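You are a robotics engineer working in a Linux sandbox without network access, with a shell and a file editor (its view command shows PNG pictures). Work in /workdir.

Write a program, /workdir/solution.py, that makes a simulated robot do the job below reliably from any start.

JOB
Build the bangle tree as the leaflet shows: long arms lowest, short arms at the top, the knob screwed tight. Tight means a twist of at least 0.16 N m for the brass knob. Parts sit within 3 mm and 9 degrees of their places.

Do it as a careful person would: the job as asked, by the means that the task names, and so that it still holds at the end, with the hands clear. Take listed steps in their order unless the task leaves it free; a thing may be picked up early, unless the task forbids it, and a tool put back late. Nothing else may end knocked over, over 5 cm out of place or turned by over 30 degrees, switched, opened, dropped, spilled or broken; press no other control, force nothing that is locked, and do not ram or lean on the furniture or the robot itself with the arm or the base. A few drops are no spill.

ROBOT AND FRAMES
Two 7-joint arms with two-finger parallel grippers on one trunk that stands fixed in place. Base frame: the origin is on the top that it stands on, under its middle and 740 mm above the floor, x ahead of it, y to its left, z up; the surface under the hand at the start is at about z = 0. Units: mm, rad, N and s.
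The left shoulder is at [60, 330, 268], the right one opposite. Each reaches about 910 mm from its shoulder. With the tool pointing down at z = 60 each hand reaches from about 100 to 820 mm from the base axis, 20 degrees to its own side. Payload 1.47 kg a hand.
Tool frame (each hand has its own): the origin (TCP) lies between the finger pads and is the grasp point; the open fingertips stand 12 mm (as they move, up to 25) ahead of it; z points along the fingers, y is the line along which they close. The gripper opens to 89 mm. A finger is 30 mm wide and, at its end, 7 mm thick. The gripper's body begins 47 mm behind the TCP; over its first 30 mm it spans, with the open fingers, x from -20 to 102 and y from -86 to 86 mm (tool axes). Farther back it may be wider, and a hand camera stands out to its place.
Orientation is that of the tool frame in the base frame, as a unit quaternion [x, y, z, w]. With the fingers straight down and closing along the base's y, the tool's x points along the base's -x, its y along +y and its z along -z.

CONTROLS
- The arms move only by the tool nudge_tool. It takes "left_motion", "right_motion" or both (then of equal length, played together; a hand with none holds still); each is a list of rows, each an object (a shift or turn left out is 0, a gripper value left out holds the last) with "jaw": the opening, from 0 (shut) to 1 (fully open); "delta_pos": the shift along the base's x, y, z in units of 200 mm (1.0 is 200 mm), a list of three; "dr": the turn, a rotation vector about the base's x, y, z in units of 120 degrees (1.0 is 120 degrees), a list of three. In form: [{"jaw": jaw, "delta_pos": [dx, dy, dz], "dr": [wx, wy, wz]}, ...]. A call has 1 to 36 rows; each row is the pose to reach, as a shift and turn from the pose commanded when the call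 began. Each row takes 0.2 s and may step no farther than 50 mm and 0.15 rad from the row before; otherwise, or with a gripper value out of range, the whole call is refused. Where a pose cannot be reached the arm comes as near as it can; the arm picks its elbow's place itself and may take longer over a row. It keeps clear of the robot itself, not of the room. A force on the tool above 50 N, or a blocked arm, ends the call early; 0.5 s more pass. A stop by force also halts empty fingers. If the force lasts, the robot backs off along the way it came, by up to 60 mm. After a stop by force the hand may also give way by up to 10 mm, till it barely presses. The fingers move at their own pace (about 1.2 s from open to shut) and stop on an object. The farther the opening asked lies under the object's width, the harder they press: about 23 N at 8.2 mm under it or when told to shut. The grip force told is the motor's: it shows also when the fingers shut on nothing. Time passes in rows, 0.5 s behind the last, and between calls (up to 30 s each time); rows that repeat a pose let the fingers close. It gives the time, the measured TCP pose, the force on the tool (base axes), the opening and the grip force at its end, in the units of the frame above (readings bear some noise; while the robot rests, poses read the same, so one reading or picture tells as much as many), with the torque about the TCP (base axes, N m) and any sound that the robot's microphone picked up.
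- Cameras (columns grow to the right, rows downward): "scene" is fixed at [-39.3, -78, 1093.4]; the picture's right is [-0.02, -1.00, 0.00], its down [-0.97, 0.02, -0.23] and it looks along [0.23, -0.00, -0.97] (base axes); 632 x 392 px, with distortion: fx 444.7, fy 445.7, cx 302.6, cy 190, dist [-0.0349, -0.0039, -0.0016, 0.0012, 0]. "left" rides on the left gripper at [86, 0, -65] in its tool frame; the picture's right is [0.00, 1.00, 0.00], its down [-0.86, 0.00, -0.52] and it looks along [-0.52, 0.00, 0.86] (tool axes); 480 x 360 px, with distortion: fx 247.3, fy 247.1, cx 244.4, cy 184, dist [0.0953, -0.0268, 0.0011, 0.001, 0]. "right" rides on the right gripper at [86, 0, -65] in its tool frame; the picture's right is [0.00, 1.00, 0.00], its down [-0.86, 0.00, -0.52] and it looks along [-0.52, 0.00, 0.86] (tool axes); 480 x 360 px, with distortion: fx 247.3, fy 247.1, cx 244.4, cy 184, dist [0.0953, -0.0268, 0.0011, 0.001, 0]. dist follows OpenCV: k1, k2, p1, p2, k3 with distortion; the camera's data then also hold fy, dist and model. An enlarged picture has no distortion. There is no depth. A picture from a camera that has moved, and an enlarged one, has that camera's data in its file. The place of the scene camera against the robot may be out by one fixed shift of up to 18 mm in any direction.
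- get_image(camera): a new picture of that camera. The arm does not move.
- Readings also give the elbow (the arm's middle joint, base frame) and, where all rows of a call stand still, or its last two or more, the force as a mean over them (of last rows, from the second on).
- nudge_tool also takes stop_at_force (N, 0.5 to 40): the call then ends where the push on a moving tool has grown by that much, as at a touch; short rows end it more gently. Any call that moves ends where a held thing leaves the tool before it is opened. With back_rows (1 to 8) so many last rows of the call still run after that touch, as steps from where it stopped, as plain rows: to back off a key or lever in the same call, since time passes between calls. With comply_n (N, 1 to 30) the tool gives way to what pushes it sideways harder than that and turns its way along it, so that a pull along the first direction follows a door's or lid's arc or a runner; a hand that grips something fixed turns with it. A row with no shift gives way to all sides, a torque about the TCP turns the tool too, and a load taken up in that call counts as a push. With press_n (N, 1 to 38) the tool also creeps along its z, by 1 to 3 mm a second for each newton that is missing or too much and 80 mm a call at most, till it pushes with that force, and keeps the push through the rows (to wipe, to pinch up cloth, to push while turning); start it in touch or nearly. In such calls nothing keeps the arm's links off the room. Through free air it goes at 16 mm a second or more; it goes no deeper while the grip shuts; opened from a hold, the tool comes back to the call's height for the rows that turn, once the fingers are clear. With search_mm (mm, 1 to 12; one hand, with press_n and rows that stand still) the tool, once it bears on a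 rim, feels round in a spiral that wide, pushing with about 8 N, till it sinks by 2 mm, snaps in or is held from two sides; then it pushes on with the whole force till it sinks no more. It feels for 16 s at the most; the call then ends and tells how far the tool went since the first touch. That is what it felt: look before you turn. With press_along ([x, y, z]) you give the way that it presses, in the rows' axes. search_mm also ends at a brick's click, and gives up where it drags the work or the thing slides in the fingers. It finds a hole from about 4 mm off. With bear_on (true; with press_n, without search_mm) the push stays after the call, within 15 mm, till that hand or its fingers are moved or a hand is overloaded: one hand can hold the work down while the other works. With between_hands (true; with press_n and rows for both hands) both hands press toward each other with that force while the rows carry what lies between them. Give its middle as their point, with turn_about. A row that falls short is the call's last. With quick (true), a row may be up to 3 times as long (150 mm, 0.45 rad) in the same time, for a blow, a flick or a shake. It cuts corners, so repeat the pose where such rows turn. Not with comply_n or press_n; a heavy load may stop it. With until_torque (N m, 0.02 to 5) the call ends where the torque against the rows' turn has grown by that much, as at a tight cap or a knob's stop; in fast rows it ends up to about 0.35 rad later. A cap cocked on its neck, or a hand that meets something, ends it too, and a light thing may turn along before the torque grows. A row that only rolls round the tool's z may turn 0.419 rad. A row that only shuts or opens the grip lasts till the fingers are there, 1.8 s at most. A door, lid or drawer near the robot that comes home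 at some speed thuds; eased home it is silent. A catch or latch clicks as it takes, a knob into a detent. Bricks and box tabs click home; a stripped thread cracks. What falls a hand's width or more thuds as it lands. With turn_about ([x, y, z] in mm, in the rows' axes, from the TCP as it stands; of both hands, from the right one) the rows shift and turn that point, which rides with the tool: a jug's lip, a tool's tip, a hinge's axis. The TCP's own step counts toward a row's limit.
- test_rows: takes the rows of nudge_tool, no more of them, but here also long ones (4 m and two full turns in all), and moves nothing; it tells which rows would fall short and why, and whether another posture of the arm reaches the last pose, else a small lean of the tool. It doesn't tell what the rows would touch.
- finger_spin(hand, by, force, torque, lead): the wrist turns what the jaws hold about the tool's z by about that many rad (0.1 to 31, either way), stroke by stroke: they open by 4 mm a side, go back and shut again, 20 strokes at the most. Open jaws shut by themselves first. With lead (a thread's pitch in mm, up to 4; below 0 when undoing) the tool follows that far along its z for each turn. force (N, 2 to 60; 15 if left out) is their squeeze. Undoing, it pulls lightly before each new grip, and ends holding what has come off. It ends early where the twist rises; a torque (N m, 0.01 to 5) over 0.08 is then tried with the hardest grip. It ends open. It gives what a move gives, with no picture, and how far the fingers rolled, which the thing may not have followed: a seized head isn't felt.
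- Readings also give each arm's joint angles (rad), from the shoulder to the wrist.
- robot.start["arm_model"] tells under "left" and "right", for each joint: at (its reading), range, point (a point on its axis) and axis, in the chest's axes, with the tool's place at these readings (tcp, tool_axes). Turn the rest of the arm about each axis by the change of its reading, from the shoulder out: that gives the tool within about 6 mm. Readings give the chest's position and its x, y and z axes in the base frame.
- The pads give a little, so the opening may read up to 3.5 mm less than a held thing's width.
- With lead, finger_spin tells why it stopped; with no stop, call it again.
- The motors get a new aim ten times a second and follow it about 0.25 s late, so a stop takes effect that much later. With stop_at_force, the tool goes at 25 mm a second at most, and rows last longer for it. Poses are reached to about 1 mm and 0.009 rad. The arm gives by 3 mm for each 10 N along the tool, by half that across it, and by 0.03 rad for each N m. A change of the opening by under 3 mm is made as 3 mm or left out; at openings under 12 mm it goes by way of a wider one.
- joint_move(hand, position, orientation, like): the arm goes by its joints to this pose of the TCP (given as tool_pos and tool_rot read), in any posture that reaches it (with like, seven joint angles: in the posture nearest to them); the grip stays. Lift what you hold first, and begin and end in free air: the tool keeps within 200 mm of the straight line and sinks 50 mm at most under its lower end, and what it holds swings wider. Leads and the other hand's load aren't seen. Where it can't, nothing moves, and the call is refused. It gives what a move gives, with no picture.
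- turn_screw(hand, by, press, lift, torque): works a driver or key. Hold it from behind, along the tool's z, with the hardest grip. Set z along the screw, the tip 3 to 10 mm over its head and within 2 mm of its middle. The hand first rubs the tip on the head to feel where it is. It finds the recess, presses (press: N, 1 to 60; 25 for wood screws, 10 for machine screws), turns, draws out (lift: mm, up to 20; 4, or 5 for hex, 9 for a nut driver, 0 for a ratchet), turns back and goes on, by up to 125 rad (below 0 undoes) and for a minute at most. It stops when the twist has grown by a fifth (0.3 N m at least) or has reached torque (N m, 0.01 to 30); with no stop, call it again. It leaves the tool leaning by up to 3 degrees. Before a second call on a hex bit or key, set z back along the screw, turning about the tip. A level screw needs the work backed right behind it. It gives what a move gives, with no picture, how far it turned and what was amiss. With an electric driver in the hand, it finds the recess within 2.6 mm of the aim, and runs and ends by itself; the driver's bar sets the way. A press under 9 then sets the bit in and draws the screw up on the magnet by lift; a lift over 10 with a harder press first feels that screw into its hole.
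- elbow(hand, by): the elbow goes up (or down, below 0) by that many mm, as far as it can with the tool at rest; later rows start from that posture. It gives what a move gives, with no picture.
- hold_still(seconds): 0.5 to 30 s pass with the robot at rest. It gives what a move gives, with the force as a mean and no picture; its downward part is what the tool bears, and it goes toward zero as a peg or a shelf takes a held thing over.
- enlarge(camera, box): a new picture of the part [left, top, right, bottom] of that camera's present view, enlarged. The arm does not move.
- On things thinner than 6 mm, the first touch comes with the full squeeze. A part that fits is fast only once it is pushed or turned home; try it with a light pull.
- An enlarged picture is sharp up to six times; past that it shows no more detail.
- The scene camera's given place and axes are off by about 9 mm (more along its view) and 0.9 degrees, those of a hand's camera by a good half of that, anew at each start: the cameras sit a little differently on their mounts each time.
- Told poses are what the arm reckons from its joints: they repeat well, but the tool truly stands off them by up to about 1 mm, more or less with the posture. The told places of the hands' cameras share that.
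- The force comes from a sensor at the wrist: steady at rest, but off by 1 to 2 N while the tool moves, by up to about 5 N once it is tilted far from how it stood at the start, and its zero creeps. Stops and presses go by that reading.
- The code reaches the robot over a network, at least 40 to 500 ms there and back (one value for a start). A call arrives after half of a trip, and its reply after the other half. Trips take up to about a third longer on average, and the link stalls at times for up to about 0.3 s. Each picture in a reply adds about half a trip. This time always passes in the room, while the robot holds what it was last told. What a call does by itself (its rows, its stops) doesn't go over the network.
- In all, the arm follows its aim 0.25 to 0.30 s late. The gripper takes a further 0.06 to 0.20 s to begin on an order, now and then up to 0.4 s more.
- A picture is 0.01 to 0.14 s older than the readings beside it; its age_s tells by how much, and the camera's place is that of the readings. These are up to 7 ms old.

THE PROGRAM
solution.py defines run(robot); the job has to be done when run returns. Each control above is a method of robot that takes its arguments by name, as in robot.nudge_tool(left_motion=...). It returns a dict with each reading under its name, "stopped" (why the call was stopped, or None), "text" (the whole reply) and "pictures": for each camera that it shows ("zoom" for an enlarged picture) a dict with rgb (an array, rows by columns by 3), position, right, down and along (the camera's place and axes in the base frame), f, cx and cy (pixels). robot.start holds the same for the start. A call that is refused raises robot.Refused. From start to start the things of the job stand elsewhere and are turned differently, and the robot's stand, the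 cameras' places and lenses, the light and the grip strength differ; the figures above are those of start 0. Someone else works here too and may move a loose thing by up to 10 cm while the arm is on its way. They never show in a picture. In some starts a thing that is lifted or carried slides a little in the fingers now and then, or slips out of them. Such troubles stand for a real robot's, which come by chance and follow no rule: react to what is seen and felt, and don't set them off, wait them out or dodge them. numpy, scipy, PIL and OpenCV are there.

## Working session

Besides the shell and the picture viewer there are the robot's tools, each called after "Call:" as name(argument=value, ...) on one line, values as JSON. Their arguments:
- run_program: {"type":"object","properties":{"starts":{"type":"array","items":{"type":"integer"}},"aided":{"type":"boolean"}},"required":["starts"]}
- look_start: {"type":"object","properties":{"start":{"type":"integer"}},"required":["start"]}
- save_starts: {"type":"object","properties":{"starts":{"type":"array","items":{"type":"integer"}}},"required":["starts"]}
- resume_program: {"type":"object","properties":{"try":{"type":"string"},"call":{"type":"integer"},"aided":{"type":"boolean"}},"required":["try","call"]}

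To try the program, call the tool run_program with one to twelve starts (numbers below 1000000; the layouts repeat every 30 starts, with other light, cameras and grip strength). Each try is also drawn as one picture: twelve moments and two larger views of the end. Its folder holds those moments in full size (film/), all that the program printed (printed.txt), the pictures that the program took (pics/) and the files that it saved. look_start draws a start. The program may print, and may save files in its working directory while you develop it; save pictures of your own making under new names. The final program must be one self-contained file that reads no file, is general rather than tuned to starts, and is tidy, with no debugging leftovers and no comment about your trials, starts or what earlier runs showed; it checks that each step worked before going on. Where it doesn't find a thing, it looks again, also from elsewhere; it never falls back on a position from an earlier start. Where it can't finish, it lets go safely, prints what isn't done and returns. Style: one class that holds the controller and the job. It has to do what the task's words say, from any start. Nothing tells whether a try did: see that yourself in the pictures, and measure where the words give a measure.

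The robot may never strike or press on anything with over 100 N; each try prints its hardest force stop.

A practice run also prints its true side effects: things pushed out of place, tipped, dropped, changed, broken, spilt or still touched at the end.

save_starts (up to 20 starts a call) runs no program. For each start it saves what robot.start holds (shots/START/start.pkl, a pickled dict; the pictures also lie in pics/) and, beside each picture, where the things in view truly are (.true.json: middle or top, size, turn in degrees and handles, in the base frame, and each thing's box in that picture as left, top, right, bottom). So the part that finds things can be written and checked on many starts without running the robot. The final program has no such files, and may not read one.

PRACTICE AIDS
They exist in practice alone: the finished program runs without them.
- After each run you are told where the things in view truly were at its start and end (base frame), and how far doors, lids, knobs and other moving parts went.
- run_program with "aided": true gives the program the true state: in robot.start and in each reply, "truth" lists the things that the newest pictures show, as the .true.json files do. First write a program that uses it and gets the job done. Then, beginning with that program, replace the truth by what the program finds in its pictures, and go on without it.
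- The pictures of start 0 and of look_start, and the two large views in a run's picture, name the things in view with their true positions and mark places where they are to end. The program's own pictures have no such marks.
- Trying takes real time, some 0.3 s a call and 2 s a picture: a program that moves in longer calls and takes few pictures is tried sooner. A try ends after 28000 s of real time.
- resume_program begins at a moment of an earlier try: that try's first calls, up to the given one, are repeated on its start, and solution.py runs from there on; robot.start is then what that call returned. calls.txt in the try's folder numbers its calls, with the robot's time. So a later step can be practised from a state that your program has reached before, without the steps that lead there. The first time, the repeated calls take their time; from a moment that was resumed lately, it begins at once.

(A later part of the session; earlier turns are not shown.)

View /workdir/runs/031_start20/film.png

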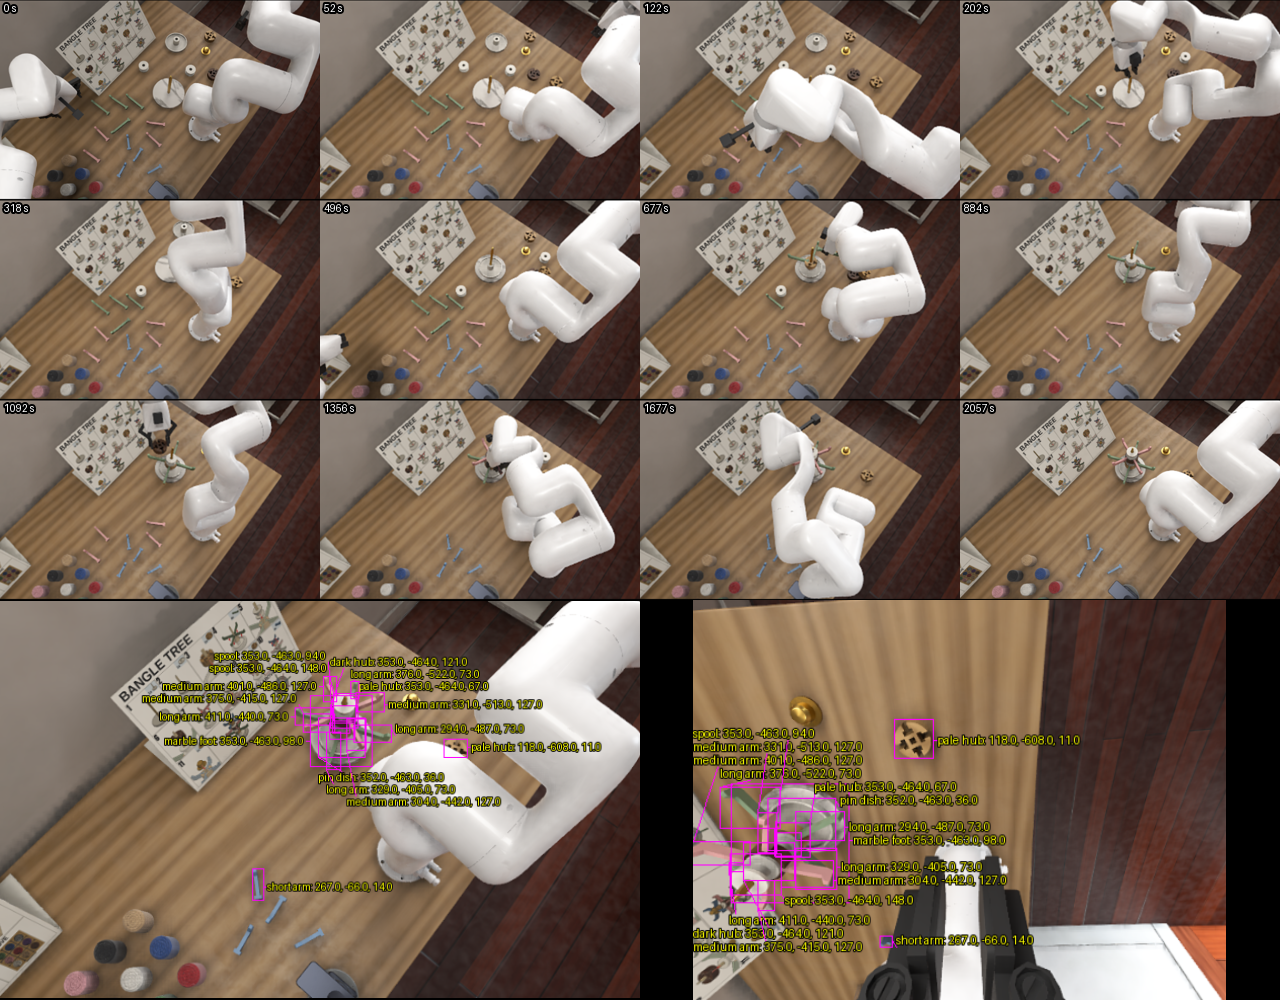

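```bash
cd /workdir; wc -l dev/src/*.py; cat dev/src/g_job.py | sed -n 1,420p
```

```text
   60 dev/src/a_geometry.py
  116 dev/src/b_shapes.py
  145 dev/src/c_fit.py
  265 dev/src/d_find.py
   86 dev/src/e_paths.py
  152 dev/src/f_room.py
  988 dev/src/g_job.py
 1812 total
# ------------------------------------------------------------------ the job

POST_TOP, TREE_RADIUS, SLOT_RADIUS, SLOT_DEPTH, THREAD_DEPTH = 196.0, 122.0, 11.4, 18.0, 7.0
FULL_OPENING, GRASP_ROOM, RELEASE_ROOM = 89.0, 14.0, 9.0
KNOB_TORQUE = 0.23
# Where the hands survey the table from: radius, bearing, height and twist about the arm's base, and lean.
STATIONS = {"left": [(400, 10, 380, -60, -25), (420, -25, 380, 40, -25),
                     *[(440, -50, 330, twist, 0) for twist in (110, 0, -110)], (380, -66, 380, -20, -25)],
            "right": [(340, -90, 360, 90, -10), (380, -75, 380, 0, -25), (400, -40, 380, 70, -25), (400, 0, 380, -60, -25),
                      *[(380, 35, 330, twist, 0) for twist in (-110, 0, 110)], (340, 60, 380, 10, -25)]}
ROBOT = [drum(22, 0, 1100), drum(58, 0, 16), drum(48, 0, 45), box((-150, 74), (-28, 28), (0, 103)),
         drum(40, 0, 130) - (110, 0, 0),
         *[body + (*base, 0) for base in BASES.values() for body in (drum(63, 0, 10), drum(53, 0, 330))]]
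# Costs for choosing among moves: by the margin kept from obstacles, and for a stop on the table on the way.
CROWDING = dict(zip((0, *MARGINS), (100, 6, 2.5, 0.8, 0)))
DETOUR = 2.0
# Where a part that sticks on its way into its seat is tried next: shifts along its x and y.
PROBES = (((0, 0), (0.9, 0), (-0.9, 0)), ((1.8, 0), (-1.8, 0), (0, 0)), ((0, 0.9), (0, -0.9)))


def slots(kind):
    """The four poses of an arm in the axes of its hub."""
    return [pose(yaw=yaw) @ pose((SLOT_RADIUS + KINDS[kind].length / 2, 0, 22 - SLOT_DEPTH)) for yaw in range(0, 360, 90)]


def tier(hub, arm, height, turn):
    seat = pose((0, 0, height), turn)
    return [(hub, seat), *[(arm, seat @ slot) for slot in slots(arm)]]


# The steps of the leaflet: each part with its pose in the foot's axes.
TREE = [("dish", pose(16 * UP)), *tier("pale hub", "long arm", 56, 0),
        ("spool", pose(78 * UP)), *tier("dark hub", "medium arm", 110, 45),
        ("spool", pose(132 * UP)), *tier("pale hub", "short arm", 164, 0), ("knob", pose(186 * UP))]


def pieces(kind, frame):
    return [carry(frame, piece) for piece in KINDS[kind].shape.pieces]


def lowest(frame, points):
    return carry(frame, points)[:, 2].min()


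def grasp(tool, cost, width, floor, opening=None):
    """A way to take a part: the tool's pose in the part's axes, raised till the fingertips stay above `floor`.

    `holding` is that pose once the fingers are shut, and `turning` the part's pose as it is let go.
    """
    opening = opening or width + GRASP_ROOM
    tips = np.vstack(finger_bodies(opening)) + (tip_lead(width) - tip_lead(opening)) * UP
    tool = tool @ pose(-tip_lead(width) * UP)
    tool = shifted(tool, max(0, floor - lowest(tool, tips)) * UP)
    return Record(taking=tool, holding=tool, turning=np.eye(4), cost=cost, width=width, opening=opening)


def fitting_grasps(kind):
    """An arm is taken close to its head, since a longer lever would turn it between the fingers."""
    about = KINDS[kind]
    places, yaws, leans = {0: 0}, range(0, 360, 15), (0,) if kind == "knob" else (0, 15, 24, 32, 40, -20)
    if about.length:
        places, yaws, leans = {36: 0, 42: 0.6, 48: 1.2}, (0, 180), (0, 12, 24, -15, -30)
    for place, yaw, lean in product(places, yaws, leans):
        tool = tool_pose((place - about.length / 2, 0, 0), yaw, lean)
        yield grasp(tool, places[place] + abs(lean) / 30, about.width, about.floor)


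def moving_grasps(kind):
    """Just to move an upright arm, fingers that are rolled or twisted will do: it turns with them as they shut."""
    about = KINDS[kind]
    if about.length and kind in PARTS:
        places = {3: 2.5, 18: 2, 36: 0.2, 48: 0, about.length - 12: 1, about.length - 3: 2.5}
        slants = [(0, 0), *product((-18, 18, -32, 32), (0,)), *product((0, -30, 30), (-30, 30))]
        for place, yaw, lean, (roll, twist) in product(places, (0, 180), (0, 15, 30, 42, -15, -30), slants):
            at, width = pose((place - about.length / 2, 0, 0)), 16.0 if place < 10 else about.width
            cost = places[place] + abs(lean) / 30 + abs(roll) / 6 + abs(twist) / 12
            way = grasp(at @ pose(roll=roll) @ tool_pose((0, 0, 0), yaw + twist, lean), cost, width, about.floor,
                        width + GRASP_ROOM + 0.7 * abs(twist))
            way.holding = at @ pose(yaw=-twist) @ pose(17 * UP, roll=-roll) @ pose(-17 * UP) @ inv(at) @ way.taking
            yield way
        return
    places, yaws, leans = {0: 0}, range(0, 360, 15), (0, 15, 24, 32, 40, 50, -20, -40)
    if about.length:
        places, yaws, leans = {18: 1, 33: 0}, (0, 180), (0, 15, 30, -15, -30)
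    elif about.period > 90:
        yaws = (0, 180)
    elif kind == "foot":
        yaws, leans = range(0, 360, 90), (0, 15, 24, 32, 40, -20)
    floors = {about.floor: 0, 18: 1} if about.askew else {about.floor: 0}
    for place, yaw, lean, floor in product(places, yaws, leans, floors):
        tool = tool_pose((place - about.length / 2, 0, 0), yaw, lean)
        yield grasp(tool, places[place] + abs(lean) / 30 + floors[floor], about.width, floor)


def righting_grasps(kind):
    """A fallen part is turned about the line between the fingers till it will settle upright, and let go.

    An arm on its side is pinched for this by the upper wing of its head. An arm or the knob upside down is only
    turned onto its side.
    """
    about = KINDS[kind]
    if about.length and not about.side:
        options = [(way, pose(roll=roll), 0) for way in moving_grasps(kind) for roll in (-45, 45)]
    else:
        if about.length:
            tip = (3.6 - about.length / 2, -6.5 * about.side, 12.5)
            ways = [grasp(tool_pose(tip, -90 * about.side, 15), 0, 7.2, 0)]
        else:
            yaws = (0, 180) if about.period > 90 else range(0, 360, 30)
            ways = [grasp(tool_pose(about.shape.middle, yaw, lean) @ pose(12 * UP), abs(lean) / 30, about.width, about.floor)
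                    for yaw, lean in product(yaws, (-58, -40, -20, 0, 20, 40))]
        wanted = 115 if kind == "knob (upside down)" else 0
        options = []
        for way, angle in product(ways, np.radians(range(-120, 121, 15))):
            turn = from_vector(np.r_[0, 0, 0, angle * way.taking[:3, 1]])
            up = (turn @ about.shape.rest)[2, 2]
            tilt = np.degrees(np.arccos(np.clip(abs(up) if "spool" in kind else up, -1, 1))) - wanted
            if abs(tilt) < (20 if about.length or wanted else 61) and (turn @ way.taking)[2, 2] < -0.46:
                options.append((way, turn, (tilt / 25) ** 2))
    for way, turn, cost in options:
        part, hand = lowest(turn, about.shape.corners), lowest(turn @ way.taking, tool_skin(round(way.width + RELEASE_ROOM)))
        drop = max(0, part - hand + 3)
        yield altered(way, turning=shifted(turn, (drop - part) * UP), cost=way.cost + cost + drop / 8)


@lru_cache(None)
def grasps(kind, purpose):
    """The ways to take a part in order to "fit" it to the tree, to "move" it on the table or to "right" it."""
    return list({"fit": fitting_grasps, "move": moving_grasps, "right": righting_grasps}[purpose](kind))


class TreeBuilder:
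    """Drives the robot through the leaflet. A step that goes wrong raises RuntimeError and is tried again."""

    def __init__(self, robot):
        self.robot, self.reply = robot, robot.start
        self.lenses = {hand: robot.start["pictures"][hand] for hand in BASES}
        self.mounts = {hand: np.eye(4) for hand in BASES}
        self.offsets = {hand: np.eye(4) for hand in BASES}
        self.hand, self.aims, self.shunned, self.planned = "right", {}, [], []
        self.foot, self.load, self.loose, self.built = None, None, [], []
        self.room, self.table, self.reserved, self.site_ready = stamp(ROBOT), None, stamp([]), False
        self.tight, self.tries = False, 0

    # -------------------------------------------------------------- moving

    def call(self, control, **arguments):
        try:
            self.reply = getattr(self.robot, control)(**arguments)
        except self.robot.Refused as refusal:
            raise RuntimeError(f"{control} was refused: {refusal}") from refusal

    def tool(self):
        """The working tool's pose, in agreement with the told pose of its camera."""
        result = pose(self.reply[self.hand + "_tool_pos"])
        result[:3, :3] = Rotation.from_quat(self.reply[self.hand + "_tool_rot"]).as_matrix()
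        return result @ self.offsets[self.hand]

    def aim(self):
        return self.aims.get(self.hand, self.tool())

    def force(self):
        return np.array(self.reply[self.hand + "_contact_force"])

    def opening(self):
        return self.reply[self.hand + "_opening"]

    def set_jaws(self, opening):
        self.call("nudge_tool", **{self.hand + "_motion": [{"jaw": min(opening / FULL_OPENING, 1.0)}]})

    def reaches(self, poses):
        """Whether the working arm can go through these poses."""
        with suppress(self.robot.Refused):
            return "fall short" not in self.robot.test_rows(**{self.hand + "_motion": as_rows(self.aim(), poses)})["text"]
        return False

    def shun(self, tool, cost=100):
        """Makes a pose of the working hand costly at any height, by default out of the question."""
        self.shunned.append((self.hand, tool, cost))

    def play(self, poses, **options):
        """Takes the tool through the poses, one a row. True if nothing stopped it.

        Rows count from the commanded pose, which the joints follow only roughly. So it is kept track of as
        a running mean of the poses reached.
        """
        for first in range(0, len(poses), 36):
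            rows = poses[first:first + 36]
            if not self.reaches(rows):
                self.shun(poses[-1])
                raise RuntimeError(f"the {self.hand} hand would fall short")
            self.call("nudge_tool", **{self.hand + "_motion": as_rows(self.aim(), rows)}, **options)
            strayed = self.reply["stopped"] or gap(rows[-1], self.tool())[0] > 5
            self.aims[self.hand] = between(rows[-1], self.tool(), 1.0 if strayed else 0.5)
            if strayed:
                return False
        return True

    def follow(self, *legs):
        """Takes the tool along paths through free air, slowing down between them."""
        poses = [self.aim()]
        for leg in legs:
            poses += paced([poses[-1], *leg], 40)
        if not self.play(poses[1:]):
            raise RuntimeError(f"the {self.hand} hand didn't get there: {self.reply['stopped'] or 'it fell short'}")

    def rise(self, distance):
        if distance > 1:
            self.follow([shifted(self.aim(), distance * UP)])

    def lower(self, goal, force, stride):
        """Goes straight to the goal, feeling for a touch. True if there was none."""
        start = self.aim()
        count = int(gap(start, goal)[0] / stride) + 1
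        return self.play([between(start, goal, (i + 1) / count) for i in range(count)], stop_at_force=force)

    def skin_at(self, tool):
        """The surface of the working hand, its load and its forearm, with the tool at that pose."""
        points = tool_skin(round(self.opening()))
        if self.load:
            points = np.r_[points, carry(self.load.grip, part_skin(self.load.kind))]
        return np.r_[carry(tool, points), forearm_skin(self.hand, tool)]

    def travel(self, goal):
        """Goes to the goal over everything; near the camera's pole the hand turns only ahead of it."""
        start = self.aim()
        for heights, *detours in product(self.obstacles()[::-1], (0, 130), (0, 130)):
            stops = [start, shifted(start, (detours[0], 0, 0)), shifted(goal, (detours[1], 0, 0)), goal]
            legs = [swing(BASES[self.hand], a, b) for a, b in zip(stops, stops[1:]) if a is stops[1] or gap(a, b)[0] > 1]
            path = arch([start, *sum(legs, [])], self.skin_at, heights)
            if max(tool[2, 3] for tool in path) < 600:
                return self.follow(path[:1], path[1:], [goal])
        self.shun(goal)
        raise RuntimeError("there is no way past the camera's pole")

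    def in_reach(self, stops):
        """Whether the working arm can swing through these poses."""
        path = [self.aim()]
        for stop in stops:
            path += swing(BASES[self.hand], path[-1], stop)[::-12][::-1]
        return self.reaches(path[1:37])

    def station(self, radius, bearing, height, twist, lean=0.0):
        return tool_pose(carry(pose((*BASES[self.hand], height), bearing), (radius, 0, 0)), bearing + twist, lean)

    def climb(self, *heights):
        """Goes up to the first of these heights that it can: straight, or else toward the middle of its reach."""
        for height, share in product(heights, (0, 0.3, 0.7, 1)):
            with suppress(RuntimeError):
                if self.aim()[2, 3] < height - 10:
                    raised = shifted(self.aim(), (height - self.aim()[2, 3]) * UP)
                    self.travel(between(raised, self.station(380, 0, height, 0), share))
                return
        raise RuntimeError(f"the {self.hand} hand can't rise")

    def park(self):
        """Takes the working arm to its own side, elbow up."""
        goal = self.station(330, -95 if self.hand == "right" else 95, 400, 0)
        if gap(self.tool(), goal)[0] > 10:
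            self.climb(400, 340, 280)
            self.call("joint_move", hand=self.hand, position=goal[:3, 3].tolist(),
                      orientation=Rotation.from_matrix(goal[:3, :3]).as_quat().tolist(), like=[-1.66, -0.05, 0, 1.8, 0, 1.4, 0])
            self.aims[self.hand] = goal @ self.offsets[self.hand]

    def use(self, hand):
        if hand != self.hand:
            self.park()
            self.hand = hand

    def use_nearer(self, frame):
        self.use(min(BASES, key=lambda hand: norm(frame[:2, 3] - BASES[hand]) - 150 * (hand == self.hand)))

    # -------------------------------------------------------------- what is where

    def placed(self, part):
        """The pose of a part in its seat on the tree."""
        return self.foot.frame @ part.seat

    def top_tier(self):
        """The newest hub and its arms, if there is one."""
        hubs = [step for step, part in enumerate(self.built) if "hub" in part.kind]
        return self.built[hubs[-1]:][:5] if hubs else []

    def hub(self):
        return self.top_tier()[0]

    def forget(self, part):
        self.loose = [other for other in self.loose if other is not part]

    def missing(self):
        known = [upright(part.kind) for part in (self.foot, self.load, *self.loose, *self.built) if part]
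        return [kind for kind in PARTS if known.count(kind) < PARTS[kind].count]

    def heights(self, without=None):
        standing = [pieces(part.kind, part.frame) for part in (self.foot, *self.loose) if part and part is not without]
        standing += [pieces(part.kind, self.placed(part)) for part in self.built]
        return np.maximum(self.room, stamp(sum(standing, [])))

    def obstacles(self, without=None):
        return grown(self.heights(without))

    def tree_blockers(self, without=None):
        """The bodies of the tree, which hide what is behind them."""
        parts = [(self.foot, self.foot.frame), *[(part, self.placed(part)) for part in self.built]]
        return [(KINDS[part.kind].shape.bodies, frame) for part, frame in parts if part is not without]

    def foot_model(self, more=()):
        """The edges of the foot and its post, hidden in places by the parts on it, and the edges of some of those."""
        model = altered(KINDS["foot"].shape)
        model.bodies = model.bodies + [faces(piece) for part in self.built for piece in pieces(part.kind, part.seat)]
        for part in more:
            model.points = np.r_[model.points, carry(part.seat, KINDS[part.kind].shape.points)]
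            model.tangents = np.r_[model.tangents, KINDS[part.kind].shape.tangents @ part.seat[:3, :3].T]
        return model

    # -------------------------------------------------------------- looking

    def look(self, corners=None):
        """A picture from the working hand, enlarged round these points if any are given."""
        self.call("hold_still", seconds=0.5)
        lens = self.lenses[self.hand]
        size = np.array(lens["rgb"].shape[1::-1], float)
        middle, half = size / 2, size / 2
        if corners is not None:
            camera = Record(frame=self.tool() @ CAMERA @ self.mounts[self.hand], f=lens["f"], centre=(lens["cx"], lens["cy"]))
            pixels = project(camera, corners)[0].clip(0, size)
            half = half * np.clip(max((np.ptp(pixels, axis=0) + 30) / size), 1 / 6, 1)
            middle = np.clip((pixels.min(0) + pixels.max(0)) / 2, half, size - half)
        picture = self.robot.enlarge(camera=self.hand, box=np.r_[middle - half, middle + half].tolist())["pictures"]["zoom"]
        told = pose(picture["position"])
        told[:3, :3] = Rotation.from_matrix(np.c_[picture["right"], picture["down"], picture["along"]]).as_matrix()
        drift = inv(self.tool()) @ told @ inv(CAMERA)
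        self.aims[self.hand], self.offsets[self.hand] = self.aim() @ drift, self.offsets[self.hand] @ drift
        fingers = [faces(body) for body in finger_bodies(self.opening())]
        return Record(rgb=picture["rgb"], f=picture["f"], centre=np.array([picture["cx"], picture["cy"]]), hand=self.hand,
                      frame=told @ self.mounts[self.hand], tool=self.tool(), fields={}, blockers=[(fingers, self.tool())])

    def load_blockers(self):
        return [(KINDS[self.load.kind].shape.bodies, self.tool() @ self.load.grip)]

    def look_down_on(self, place, distance, slant=0.0, across=None):
        """Points the camera at a place, at about that slant and best across the given direction."""
        maps, options = self.obstacles(), []
        for yaw, lean in product(range(0, 360, 20), (-31, -18, -5, 8)):
            tool = tool_pose((0, 0, 0), yaw, lean)
            tool = shifted(tool, place - carry(tool @ CAMERA, distance * UP))
            cost = self.effort(self.hand, tool) + abs(lean + 31 - slant) / 12 + gap(self.tool(), tool)[1] / 3
            cost += 0 if across is None else 4 * (tool[:3, 1] @ np.cross(across, UP)) ** 4
            options.append((cost + CROWDING[clearance(maps, self.skin_at(tool))], tool))
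        for cost, tool in sorted(options, key=lambda option: option[0])[:8]:
            if cost < 100 and self.in_reach([tool]):
                self.travel(tool)
                return True
        return False

    def station_views(self, more_twist=0):
        for hand in sorted(BASES, key=lambda hand: hand != self.hand):
            for radius, bearing, height, twist, lean in STATIONS[hand]:
                self.use(hand)
                if self.opening() > 20:
                    self.set_jaws(14)
                with suppress(RuntimeError):
                    self.travel(self.station(radius, bearing, height, twist - more_twist * np.sign(twist or 1), lean))
                    yield self.look()

    def views_around(self, place):
        """Pictures from above a place, turned so that the fingers hide different parts, then from all over the table."""
        for distance, turn in ((340, 0), (340, 90), (460, 45)):
            if self.look_down_on(place * (1, 1, 0), distance, across=pose(yaw=turn)[:3, 0]):
                yield self.look()
        yield from self.station_views(60)
        yield from self.station_views()

    def survey(self):
        """Finds the parts and the obstacles, and how the cameras sit on the hands."""
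        self.use("left")
        views = list(self.station_views())
        parts = merge([seen for view in views for seen in spot(view, PARTS)])
        if not any(part.kind == "foot" for part in parts):
            views += self.station_views(60)
            parts = merge([seen for view in views for seen in spot(view, PARTS)])
        if not any(part.kind == "foot" for part in parts):
            raise RuntimeError("the foot is nowhere to be seen")
        for _ in range(3):
            for hand, correction in calibrate(views, parts).items():
                self.mounts[hand] = self.mounts[hand] @ correction
                for view in views:
                    view.frame = view.frame @ correction if view.hand == hand else view.frame
        for part in parts:
            sightings = [recognise(view, part.kind, [part.frame], 14) for view in views]
            part.frame = levelled(max(filter(None, sightings), key=lambda seen: seen.merit, default=part).frame)
        self.foot, *self.loose = parts
        for view in views:
            self.take_stock(view, self.missing())
        room, self.table = map_room(views, [self.foot, *self.loose])
        self.room = np.maximum(self.room, room)
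        self.measure_foot()

    def take_stock(self, view, kinds):
        """Notes the upright parts of these kinds in a picture; one in a new place replaces a near one that is gone."""
        view.blockers += self.tree_blockers()
        for seen in merge(spot(view, [kind for kind in kinds if kind != "foot"])):
            near = sorted(self.loose, key=lambda part: gap(part.frame, seen.frame)[0])
            alike = [part for part in near if part.kind == seen.kind and gap(part.frame, seen.frame)[0] < 120]
            if near and gap(near[0].frame, seen.frame)[0] < 16:
                near[0].frame = seen.frame if near[0].kind == seen.kind else near[0].frame
                continue
            if seen.kind not in self.missing():
                self.forget(next((part for part in alike if not recognise(view, part.kind, [part.frame], 6)), None))
            if seen.kind in self.missing():
                self.loose.append(seen)

    def clues(self, view):
        """What may be a missing part: a known shape, or else, with no merit, a patch of colour that nothing explains."""
        standing = [(part.kind, part.frame) for part in (self.foot, *self.loose)]
        standing += [(part.kind, self.placed(part)) for part in self.built]
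        known = cv2.dilate(np.any([outline(view, *part) for part in standing], 0).astype(np.uint8), disc(3)) > 0
        for kind in self.missing():
            shapes = merge(spot(view, [kind, f"{kind} (upside down)"] if "hub" in kind else [kind]))
            yield from (seen for seen in shapes if all(gap(seen.frame, part.frame)[0] > 16 for part in self.loose))
```

```bash
cd /workdir; sed -n 420,720p dev/src/g_job.py
```

```text
            yield from (seen for seen in shapes if all(gap(seen.frame, part.frame)[0] > 16 for part in self.loose))
            patches = blob_guesses(view, kind, known) if kind != "pale hub" else []
            yield from (Record(kind=kind, frame=patch, merit=0) for patch in patches if self.table[cells(patch[:3, 3])])

    def examine(self, clue):
        """Looks from nearby and from aside at what may be a part, and notes how it lies if it is one."""
        kind, seen = upright(clue.kind), clue if clue.merit else None
        about = PARTS[kind]
        self.use_nearer(clue.frame)
        if self.look_down_on(carry(clue.frame, 10 * UP), 190, 39, clue.frame[:3, 0] if about.length else None):
            view = self.look(carry(clue.frame, drum(about.shape.corners[:, 0].max() + 25, 0, 30)))
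            view.blockers += self.tree_blockers()
            seen = identify(view, kind, clue.frame)
        if seen and all(gap(seen.frame, part.frame)[0] > 8 for part in self.loose):
            self.loose.append(seen)
            self.site_ready = False

    def find_parts(self, place):
        """Looks at what lies round a place, and farther off while a part is missing."""
        examined = []
        for count, view in enumerate(self.views_around(place)):
            self.take_stock(view, [kind for kind in PARTS if kind not in self.missing() and count == 0])
            for clue in list(self.clues(view)):
                if upright(clue.kind) in self.missing() and all(gap(clue.frame, other)[0] > 20 for other in examined):
                    examined.append(clue.frame)
                    self.examine(clue)
            if not self.missing():
                return
        self.tries += 3

    def find_foot(self):
        """Makes sure of where the foot stands, and looks for it if it is gone."""
        foot, model = self.foot, self.foot_model()
        for view in self.views_around(foot.frame[:3, 3]):
            turned = [guess @ pose(yaw=heading(foot.frame[:, 0])) for guess in ring_guesses(view, *KINDS["foot"].rings)]
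            for guess in [foot.frame, *turned]:
                frame, score = search(view, model, [guess], 8)
                seen = fit([view], model, frame, ON_TABLE, width=2.5)
                if score > 0.4 and seen.share > 0.55 and seen.count > 60:
                    moved, foot.frame = gap(foot.frame, seen.frame)[0], levelled(seen.frame)
                    self.site_ready &= moved < 20
                    return self.measure_foot()
        raise RuntimeError("the foot is nowhere to be seen")

    def measure_foot(self):
        """Measures the foot from above, and its turn by the top tier or else by the square of the post."""
        foot, model = self.foot, self.foot_model(self.top_tier())
        self.use_nearer(foot.frame)
        if not self.look_down_on(carry(foot.frame, 130 * UP), 230):
            raise RuntimeError("no pose gives a view of the foot")
        view = self.look(carry(foot.frame, np.r_[drum(95, 0, 20), drum(80, 60, 140)]))
        frame, _ = search(view, self.foot_model(), [foot.frame], 12)
        close = self.look(carry(frame, drum(8, 170, POST_TOP)))
        frame, _ = search(view if self.top_tier() else close, model, [frame @ pose(yaw=turn) for turn in range(-44, 45, 2)], 2)
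        seen = fit([view, close], model, frame, (5, 5, 0.1, 0.001, 0.001, 0.1))
        if seen.share < 0.45:
            raise RuntimeError("the foot isn't where it was")
        foot.frame = levelled(seen.frame)

    def check_tree(self):
        """Makes sure, past the held part, that the tree hasn't been moved."""
        model, view = self.foot_model([self.hub()]), self.look(carry(self.foot.frame, drum(75, 0, 130)))
        seen = fit([view], model, self.foot.frame, (2, 2, 1, 0.002, 0.002, 0.02), self.load_blockers(), width=2.5)
        if seen.share < 0.4 and seen.sighted > 100:
            raise RuntimeError("the tree isn't where it was")

    def measure(self, part):
        """Measures a part on the table from where the hand is, and returns the picture."""
        about = KINDS[part.kind]
        view = self.look(carry(part.frame, about.shape.corners * (1.2, 1.2, 1)))
        view.blockers += [*self.tree_blockers(part), ([faces(body) for body in ROBOT], np.eye(4))]
        turns = (0, -4, 4) if about.period > 90 else range(0, about.period or 1, 6)
        if about.length and part.kind in PARTS:
            turns += (180, 176, 184)
        guesses = [search(view, about.shape, [levelled(part.frame) @ pose(height * UP, turn) for turn in turns], reach)[0]
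                   for height, reach in ((-0.5, 6), (1.5, 6), (0.5, 14))]
        seen = best_fit([view], about.shape, guesses, (5, 5, 1, 0.001, 0.001, 0.1))
        if seen.sighted > 40 and seen.share < (0.58 if part.kind in PARTS else 0.48):
            self.forget(part)
            raise RuntimeError(f"the {part.kind} isn't where it was")
        if seen.sighted > 40:
            turn = wrap(heading((inv(part.frame) @ seen.frame)[:, 0]), about.period) if about.period else 0
            part.frame = pose(seen.frame[:3, 3], heading(part.frame[:, 0]) + turn)
        return view

    def measure_load(self, view):
        """Measures how the held part sits in the fingers, unless the post hides it; of an arm, only to which side."""
        part, about = self.load, KINDS[self.load.kind]
        held, spread = view.tool @ part.grip, (1, 1, 1, 0.01, 0.01, 0.05)
        if about.length or part.kind == "knob":
            spread = (0.02, 0.5, 0.02, 0.001, 0.001, 0.001) if about.length else (0.3, 0.3, 1, 0.001, 0.001, 0.05)
        seen = fit([view], about.shape, held, spread, self.tree_blockers(), width=2)
        if seen.share < 0.6 and not about.length:
            guesses = [shifted(held, -slide * UP) for slide in (0, 3, 6)]
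            seen = best_fit([view], about.shape, guesses, spread, self.tree_blockers(), width=2)
            if seen.share < 0.42 and seen.sighted > 25:
                raise RuntimeError(f"the {part.kind} has shifted in the fingers")
        if not about.period:
            seen.frame = seen.frame @ pose(yaw=-heading((inv(held) @ seen.frame)[:, 0]))
        part.grip = inv(view.tool) @ seen.frame

    def check_arm(self, views, slack):
        """Makes sure that the held arm has neither slid nor turned in the fingers."""
        part = self.load
        if min(sum(end_votes(view, part.kind, view.tool @ part.grip, slack, self.tree_blockers()) for view in views)) < 0:
            raise RuntimeError(f"the {part.kind} has shifted in the fingers")

    def sight(self, height):
        """Looks at the held part and its seat from both sides, at that height. Returns the tool's pose at the seat."""
        part, about, maps, views = self.load, KINDS[self.load.kind], self.obstacles(), []
        if about.length or part.kind == "knob":
            model, target, blockers = KINDS[self.hub().kind].shape, self.placed(self.hub()), self.tree_blockers(self.hub())
            focus = model.corners
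        else:
            model, target, blockers, focus = self.foot_model(), self.foot.frame, [], drum(10, POST_TOP - 70, POST_TOP)
        seat = self.placed(part) @ inv(part.grip)
        for side in (-1, 1):
            stops = [shifted(seat, height * UP + seat[:3, 1] * side * far) for far in (55, 25, 0)]
            self.follow([next((stop for stop in stops if clearance(maps, self.skin_at(stop)) and self.reaches([stop])), stops[-1])])
            views.append(self.look(np.r_[carry(self.tool() @ part.grip, about.shape.corners), carry(target, focus)]))
            self.measure_load(views[-1])
        if about.length:
            self.check_arm(views, 1.4)
        for view in views:
            view.blockers.append((about.shape.bodies, view.tool @ part.grip))
        found = fit(views, model, target, (1, 1, 0.5, 0.001, 0.001, 0.01), blockers)
        if found.share < 0.5:
            raise RuntimeError("the tree isn't where it was")
        return found.frame @ inv(target) @ self.placed(part) @ inv(part.grip)

    def check_seat(self, view, part):
        """Whether the picture shows the part in its place on the tree; notes how a hub is turned."""
        about, frame, blockers = KINDS[part.kind], self.placed(part), self.tree_blockers(part)
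        guesses = [frame]
        if about.length:
            rim = pose((29 - SLOT_RADIUS - about.length / 2, 0, 0))
            guesses = [frame @ rim @ pose(pitch=droop) @ inv(rim) for droop in range(8)]
        guess, _ = search(view, about.shape, guesses, 1, blockers)
        seen = fit([view], about.shape, guess, (1, 1, 1, 0.01, 0.02, 0.05), blockers)
        if "hub" in part.kind and seen.share > 0.5:
            part.seat = pose(part.seat[:3, 3], heading((inv(self.foot.frame) @ seen.frame)[:, 0]))
        if about.length and colour_mask(view, about.colour)[outline(view, part.kind, guess)].mean() > 0.55:
            return True
        inner_end = (-about.length / 2, 0, 0)
        return seen.share > 0.5 and norm(carry(frame, inner_end) - carry(seen.frame, inner_end)) < 2.8

    def inspect_tree(self, slant):
        """Looks at the tree from aside, and notes where it stands. True if the newest part is in its place."""
        foot, model, newest = self.foot, self.foot_model(), self.built[-1]
        across = self.placed(newest)[:3, 0] if KINDS[newest.kind].length else None
        self.look_down_on(carry(foot.frame, (60 + newest.seat[2, 3] / 2) * UP), 230, slant, across)
        view = self.look(carry(foot.frame, np.r_[drum(80, 0, 16), drum(115, 60, 90), ring(75, POST_TOP + 17)]))
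        frame, _ = search(view, model, [foot.frame], 12)
        seen = fit([view], model, frame, (3, 3, 0.7, 0.001, 0.001, 0.002))
        if seen.share < 0.5:
            return False
        foot.frame = pose((*seen.frame[:2, 3], 0), heading(foot.frame[:, 0]))
        view.frame = shifted(view.frame, -seen.frame[2, 3] * UP)
        if KINDS[newest.kind].length:
            self.check_seat(view, self.hub())
        return self.check_seat(view, newest)

    # -------------------------------------------------------------- planning

    def penalty(self, hand, tool):
        near = [(bad, cost) for other, bad, cost in self.shunned if other == hand and norm(tool[:2, 3] - bad[:2, 3]) < 15]
        return sum(cost for bad, cost in near if gap(tool, bad)[1] < 0.2)

    def effort(self, hand, tool):
        return strain(hand, tool) + self.penalty(hand, tool)

    def rate(self, frames, choices, maps):
        """The cost of each pose and opening of the tool, by the part's frame, the choice and the hand."""
        known = {}

        def costs(tool, opening):
            key = (tool.round(2) + 0.0).tobytes(), opening
            if key not in known:
                efforts = [self.effort(hand, tool) for hand in BASES]
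                margin = min(efforts) < 100 and clearance(maps, carry(tool, tool_skin(round(opening))))
                known[key] = [effort + CROWDING[effort < 100 and margin and min(margin, clearance(maps, forearm_skin(hand, tool)))]
                              for hand, effort in zip(BASES, efforts)]
            return known[key]

        return np.reshape([costs(frame @ tool, opening) for frame in frames for tool, opening in choices], (-1, len(choices), 2))

    def taking_costs(self, frames, ways, maps):
        return self.rate(frames, [(way.taking, way.opening) for way in ways], maps) + [[way.cost] for way in ways]

    def giving_costs(self, frames, ways, maps):
        return self.rate(frames, [(way.turning @ way.holding, way.width + RELEASE_ROOM) for way in ways], maps)

    def plans(self, part, goals, purpose, extra=0.0):
        """Ways to bring the part to one of the goals, which may have extra costs."""
        ways, maps, hands = grasps(part.kind, purpose), self.obstacles(part), list(BASES)
        costs = self.taking_costs([part.frame], ways, maps)[0] + [1.5 * (hand != self.hand) for hand in hands]
        best = np.argsort(costs.min(1))[:None if purpose == "fit" else 30]
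        ways = [ways[index] for index in best]
        costs = costs[best] + self.giving_costs(goals, ways, maps) + np.reshape(extra, (-1, 1, 1))
        return [altered(ways[way], cost=costs[goal, way, hand], part=part, goal=goals[goal] @ ways[way].turning,
                        hand=hands[hand], purpose=purpose) for goal, way, hand in np.argwhere(costs < 100)]

    def spots(self, part):
        """Poses on the bare table, clear of everything and of the tree to come, where the part could be put down."""
        free = self.table & (self.heights(part) == 0) & (self.reserved == 0)
        margins = CELL * cv2.distanceTransform(free.astype(np.uint8), cv2.DIST_L2, 5)
        places = [np.array(place, float) for place in product(range(120, 600, 20), range(-900, 700, 20))]
        places = [place for place in places if 220 < base_distance(place) < 600 and margins[cells(place)] > 28]
        step, room = 45 if KINDS[part.kind].period > 90 else 90, 16 if part.kind in PARTS else 28
        chosen, result = [], []
        for place in sorted(places, key=lambda place: norm(place - self.foot.frame[:2, 3]) - 4 * min(margins[cells(place)], 80)):
            if len(chosen) < 25 and all(norm(place - other) > 65 for other in chosen):
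                frames = [pose((*place, 0), heading(part.frame[:, 0]) + turn) for turn in range(0, 360, step)]
                frames = [frame for frame in frames if margins[cells(carry(frame, part_skin(part.kind)))].min() > room]
                chosen, result = chosen + [place] * bool(frames), result + frames
        return result

    def detours(self, part, giving):
        """Ways to put the part down where it is easier to take, given the costs at the tree by grasp and hand."""
        spots, maps = self.spots(part), grown(np.maximum(self.heights(part), self.reserved))
        ways = DETOUR + np.array([gap(spot, part.frame)[0] + gap(spot, self.foot.frame)[0] for spot in spots]) / 600
        fitting = ways + (self.taking_costs(spots, grasps(upright(part.kind), "fit"), maps) + giving).min((1, 2))
        if part.kind in PARTS or KINDS[part.kind].askew:
            return self.plans(part, spots, "move", fitting)
        righting = ways + self.taking_costs(spots, grasps(part.kind, "right"), maps).min((1, 2))
        return self.plans(part, spots, "right", fitting) + self.plans(part, spots, "move", righting + fitting.min(initial=100) + 6)

    def choose(self, plans, limit=100):
        """The best of the plans that the arms can carry out, or None. Poses out of reach are shunned."""
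        tries = 0
        for plan in sorted(plans, key=lambda plan: plan.cost):
            take, give = plan.part.frame @ plan.taking, plan.goal @ plan.holding
            if plan.cost > limit or tries > 25:
                break
            if self.penalty(plan.hand, take) + self.penalty(plan.hand, give) >= 100:
                continue
            self.use(plan.hand)
            over, above = shifted(take, 100 * UP), shifted(give, max(POST_TOP + 20 - plan.goal[2, 3], 40) * UP)
            stops, upper_arm_roll = [over, take, over, above, give], self.reply[self.hand + "_joint angles"][2]
            if abs(upper_arm_roll) > 1.2 and not self.in_reach(stops):
                self.park()
            if self.in_reach(stops):
                self.planned = [(plan.hand, take), (plan.hand, give)]
                return plan
            self.shun(give if self.in_reach([over, take]) else take)
            tries += 1
        return None

    def choose_site(self):
        """Where to build: where the foot stands if a hand gets all round it there, else the nearest such place.

        A foot that is moved anyway is also turned, so that no slot of the lowest hub faces the arm's base.
        """
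        here = self.foot.frame[:2, 3]
        places = here + np.array(list(product(range(-300, 301, 10), repeat=2)), float)
        margins = CELL * cv2.distanceTransform((self.room == 0).astype(np.uint8), cv2.DIST_L2, 5)[cells(places)]
        radii = base_distance(places)
        lengths = norm(places - here, axis=1)
        costs = (np.maximum(0, 335 - radii) / 14) ** 2 + (np.maximum(0, radii - 480) / 30) ** 2 + (np.maximum(0, 175 - margins) / 16) ** 2
        costs += lengths / 60 + 6 * (lengths > 0) + 100 * (places[:, 0] < 200)
        for share in np.linspace(0.3, 1, 8):
            stops = here + share * (places - here)
            costs += 100 * (lengths > 0) * (cv2.erode((self.table & (self.room == 0)).astype(np.uint8), disc(40))[cells(stops)] == 0)
        for part in self.loose:
            along = np.clip((places - here) @ (part.frame[:2, 3] - here) / np.maximum(lengths, 1) ** 2, 0, 1)
            size = norm(KINDS[part.kind].shape.corners[:, :2], axis=1).max()
            costs += 1.5 * (norm(here + along[:, None] * (places - here) - part.frame[:2, 3], axis=1) < 90 + size)
        site, turn = places[costs.argmin()], heading(self.foot.frame[:, 0])
        if lengths[costs.argmin()] > 0:
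            turn += wrap(heading(min((site - base for base in BASES.values()), key=norm)) + 45 - turn, 90)
        return pose((*site, 0), turn)

    def in_the_way(self, part, way):
        """Whether the part lies on the foot's way or under the tree to come, or would be hard to take beside it."""
        points = carry(part.frame, part_skin(part.kind))
        if clearance(way, points) < 8 or part.kind != "dish" and clearance(grown(self.reserved), points) < 4:
            return True
        ways, maps = grasps(upright(part.kind), "fit"), [grown(np.maximum(self.heights(part), more)) for more in (0, self.reserved)]
        now, later = (self.taking_costs([part.frame], ways, heights).min() for heights in maps)
        return part.kind != "dish" and later > min(now, 100) + 2.5

    # -------------------------------------------------------------- handling

    def holding(self):
        return abs(self.opening() - self.load.width) < 4

    def take(self, plan):
        """Grips the part. False if it lies otherwise than planned for."""
        part, about, planned = plan.part, KINDS[plan.part.kind], plan.part.frame
        self.set_jaws(plan.opening)
        self.travel(shifted(planned @ plan.taking, 55 * UP))
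        view = None if about.askew else self.measure(part)
        if gap(planned, part.frame)[0] > 4 or gap(planned, part.frame)[1] > 0.1:
            return False
        goal, pinching = levelled(part.frame) @ plan.taking, about.side and plan.purpose == "right"
        self.follow([shifted(goal, 35 * UP)])
        if not self.lower(shifted(goal, (3 if pinching else 0) * UP), 6, 5):
            if self.tool()[2, 3] > goal[2, 3] + (16 if about.askew else 3):
                self.shun(goal)
                raise RuntimeError(f"the fingers met something at the {part.kind}")
            self.play([shifted(self.aim(), UP)])
```

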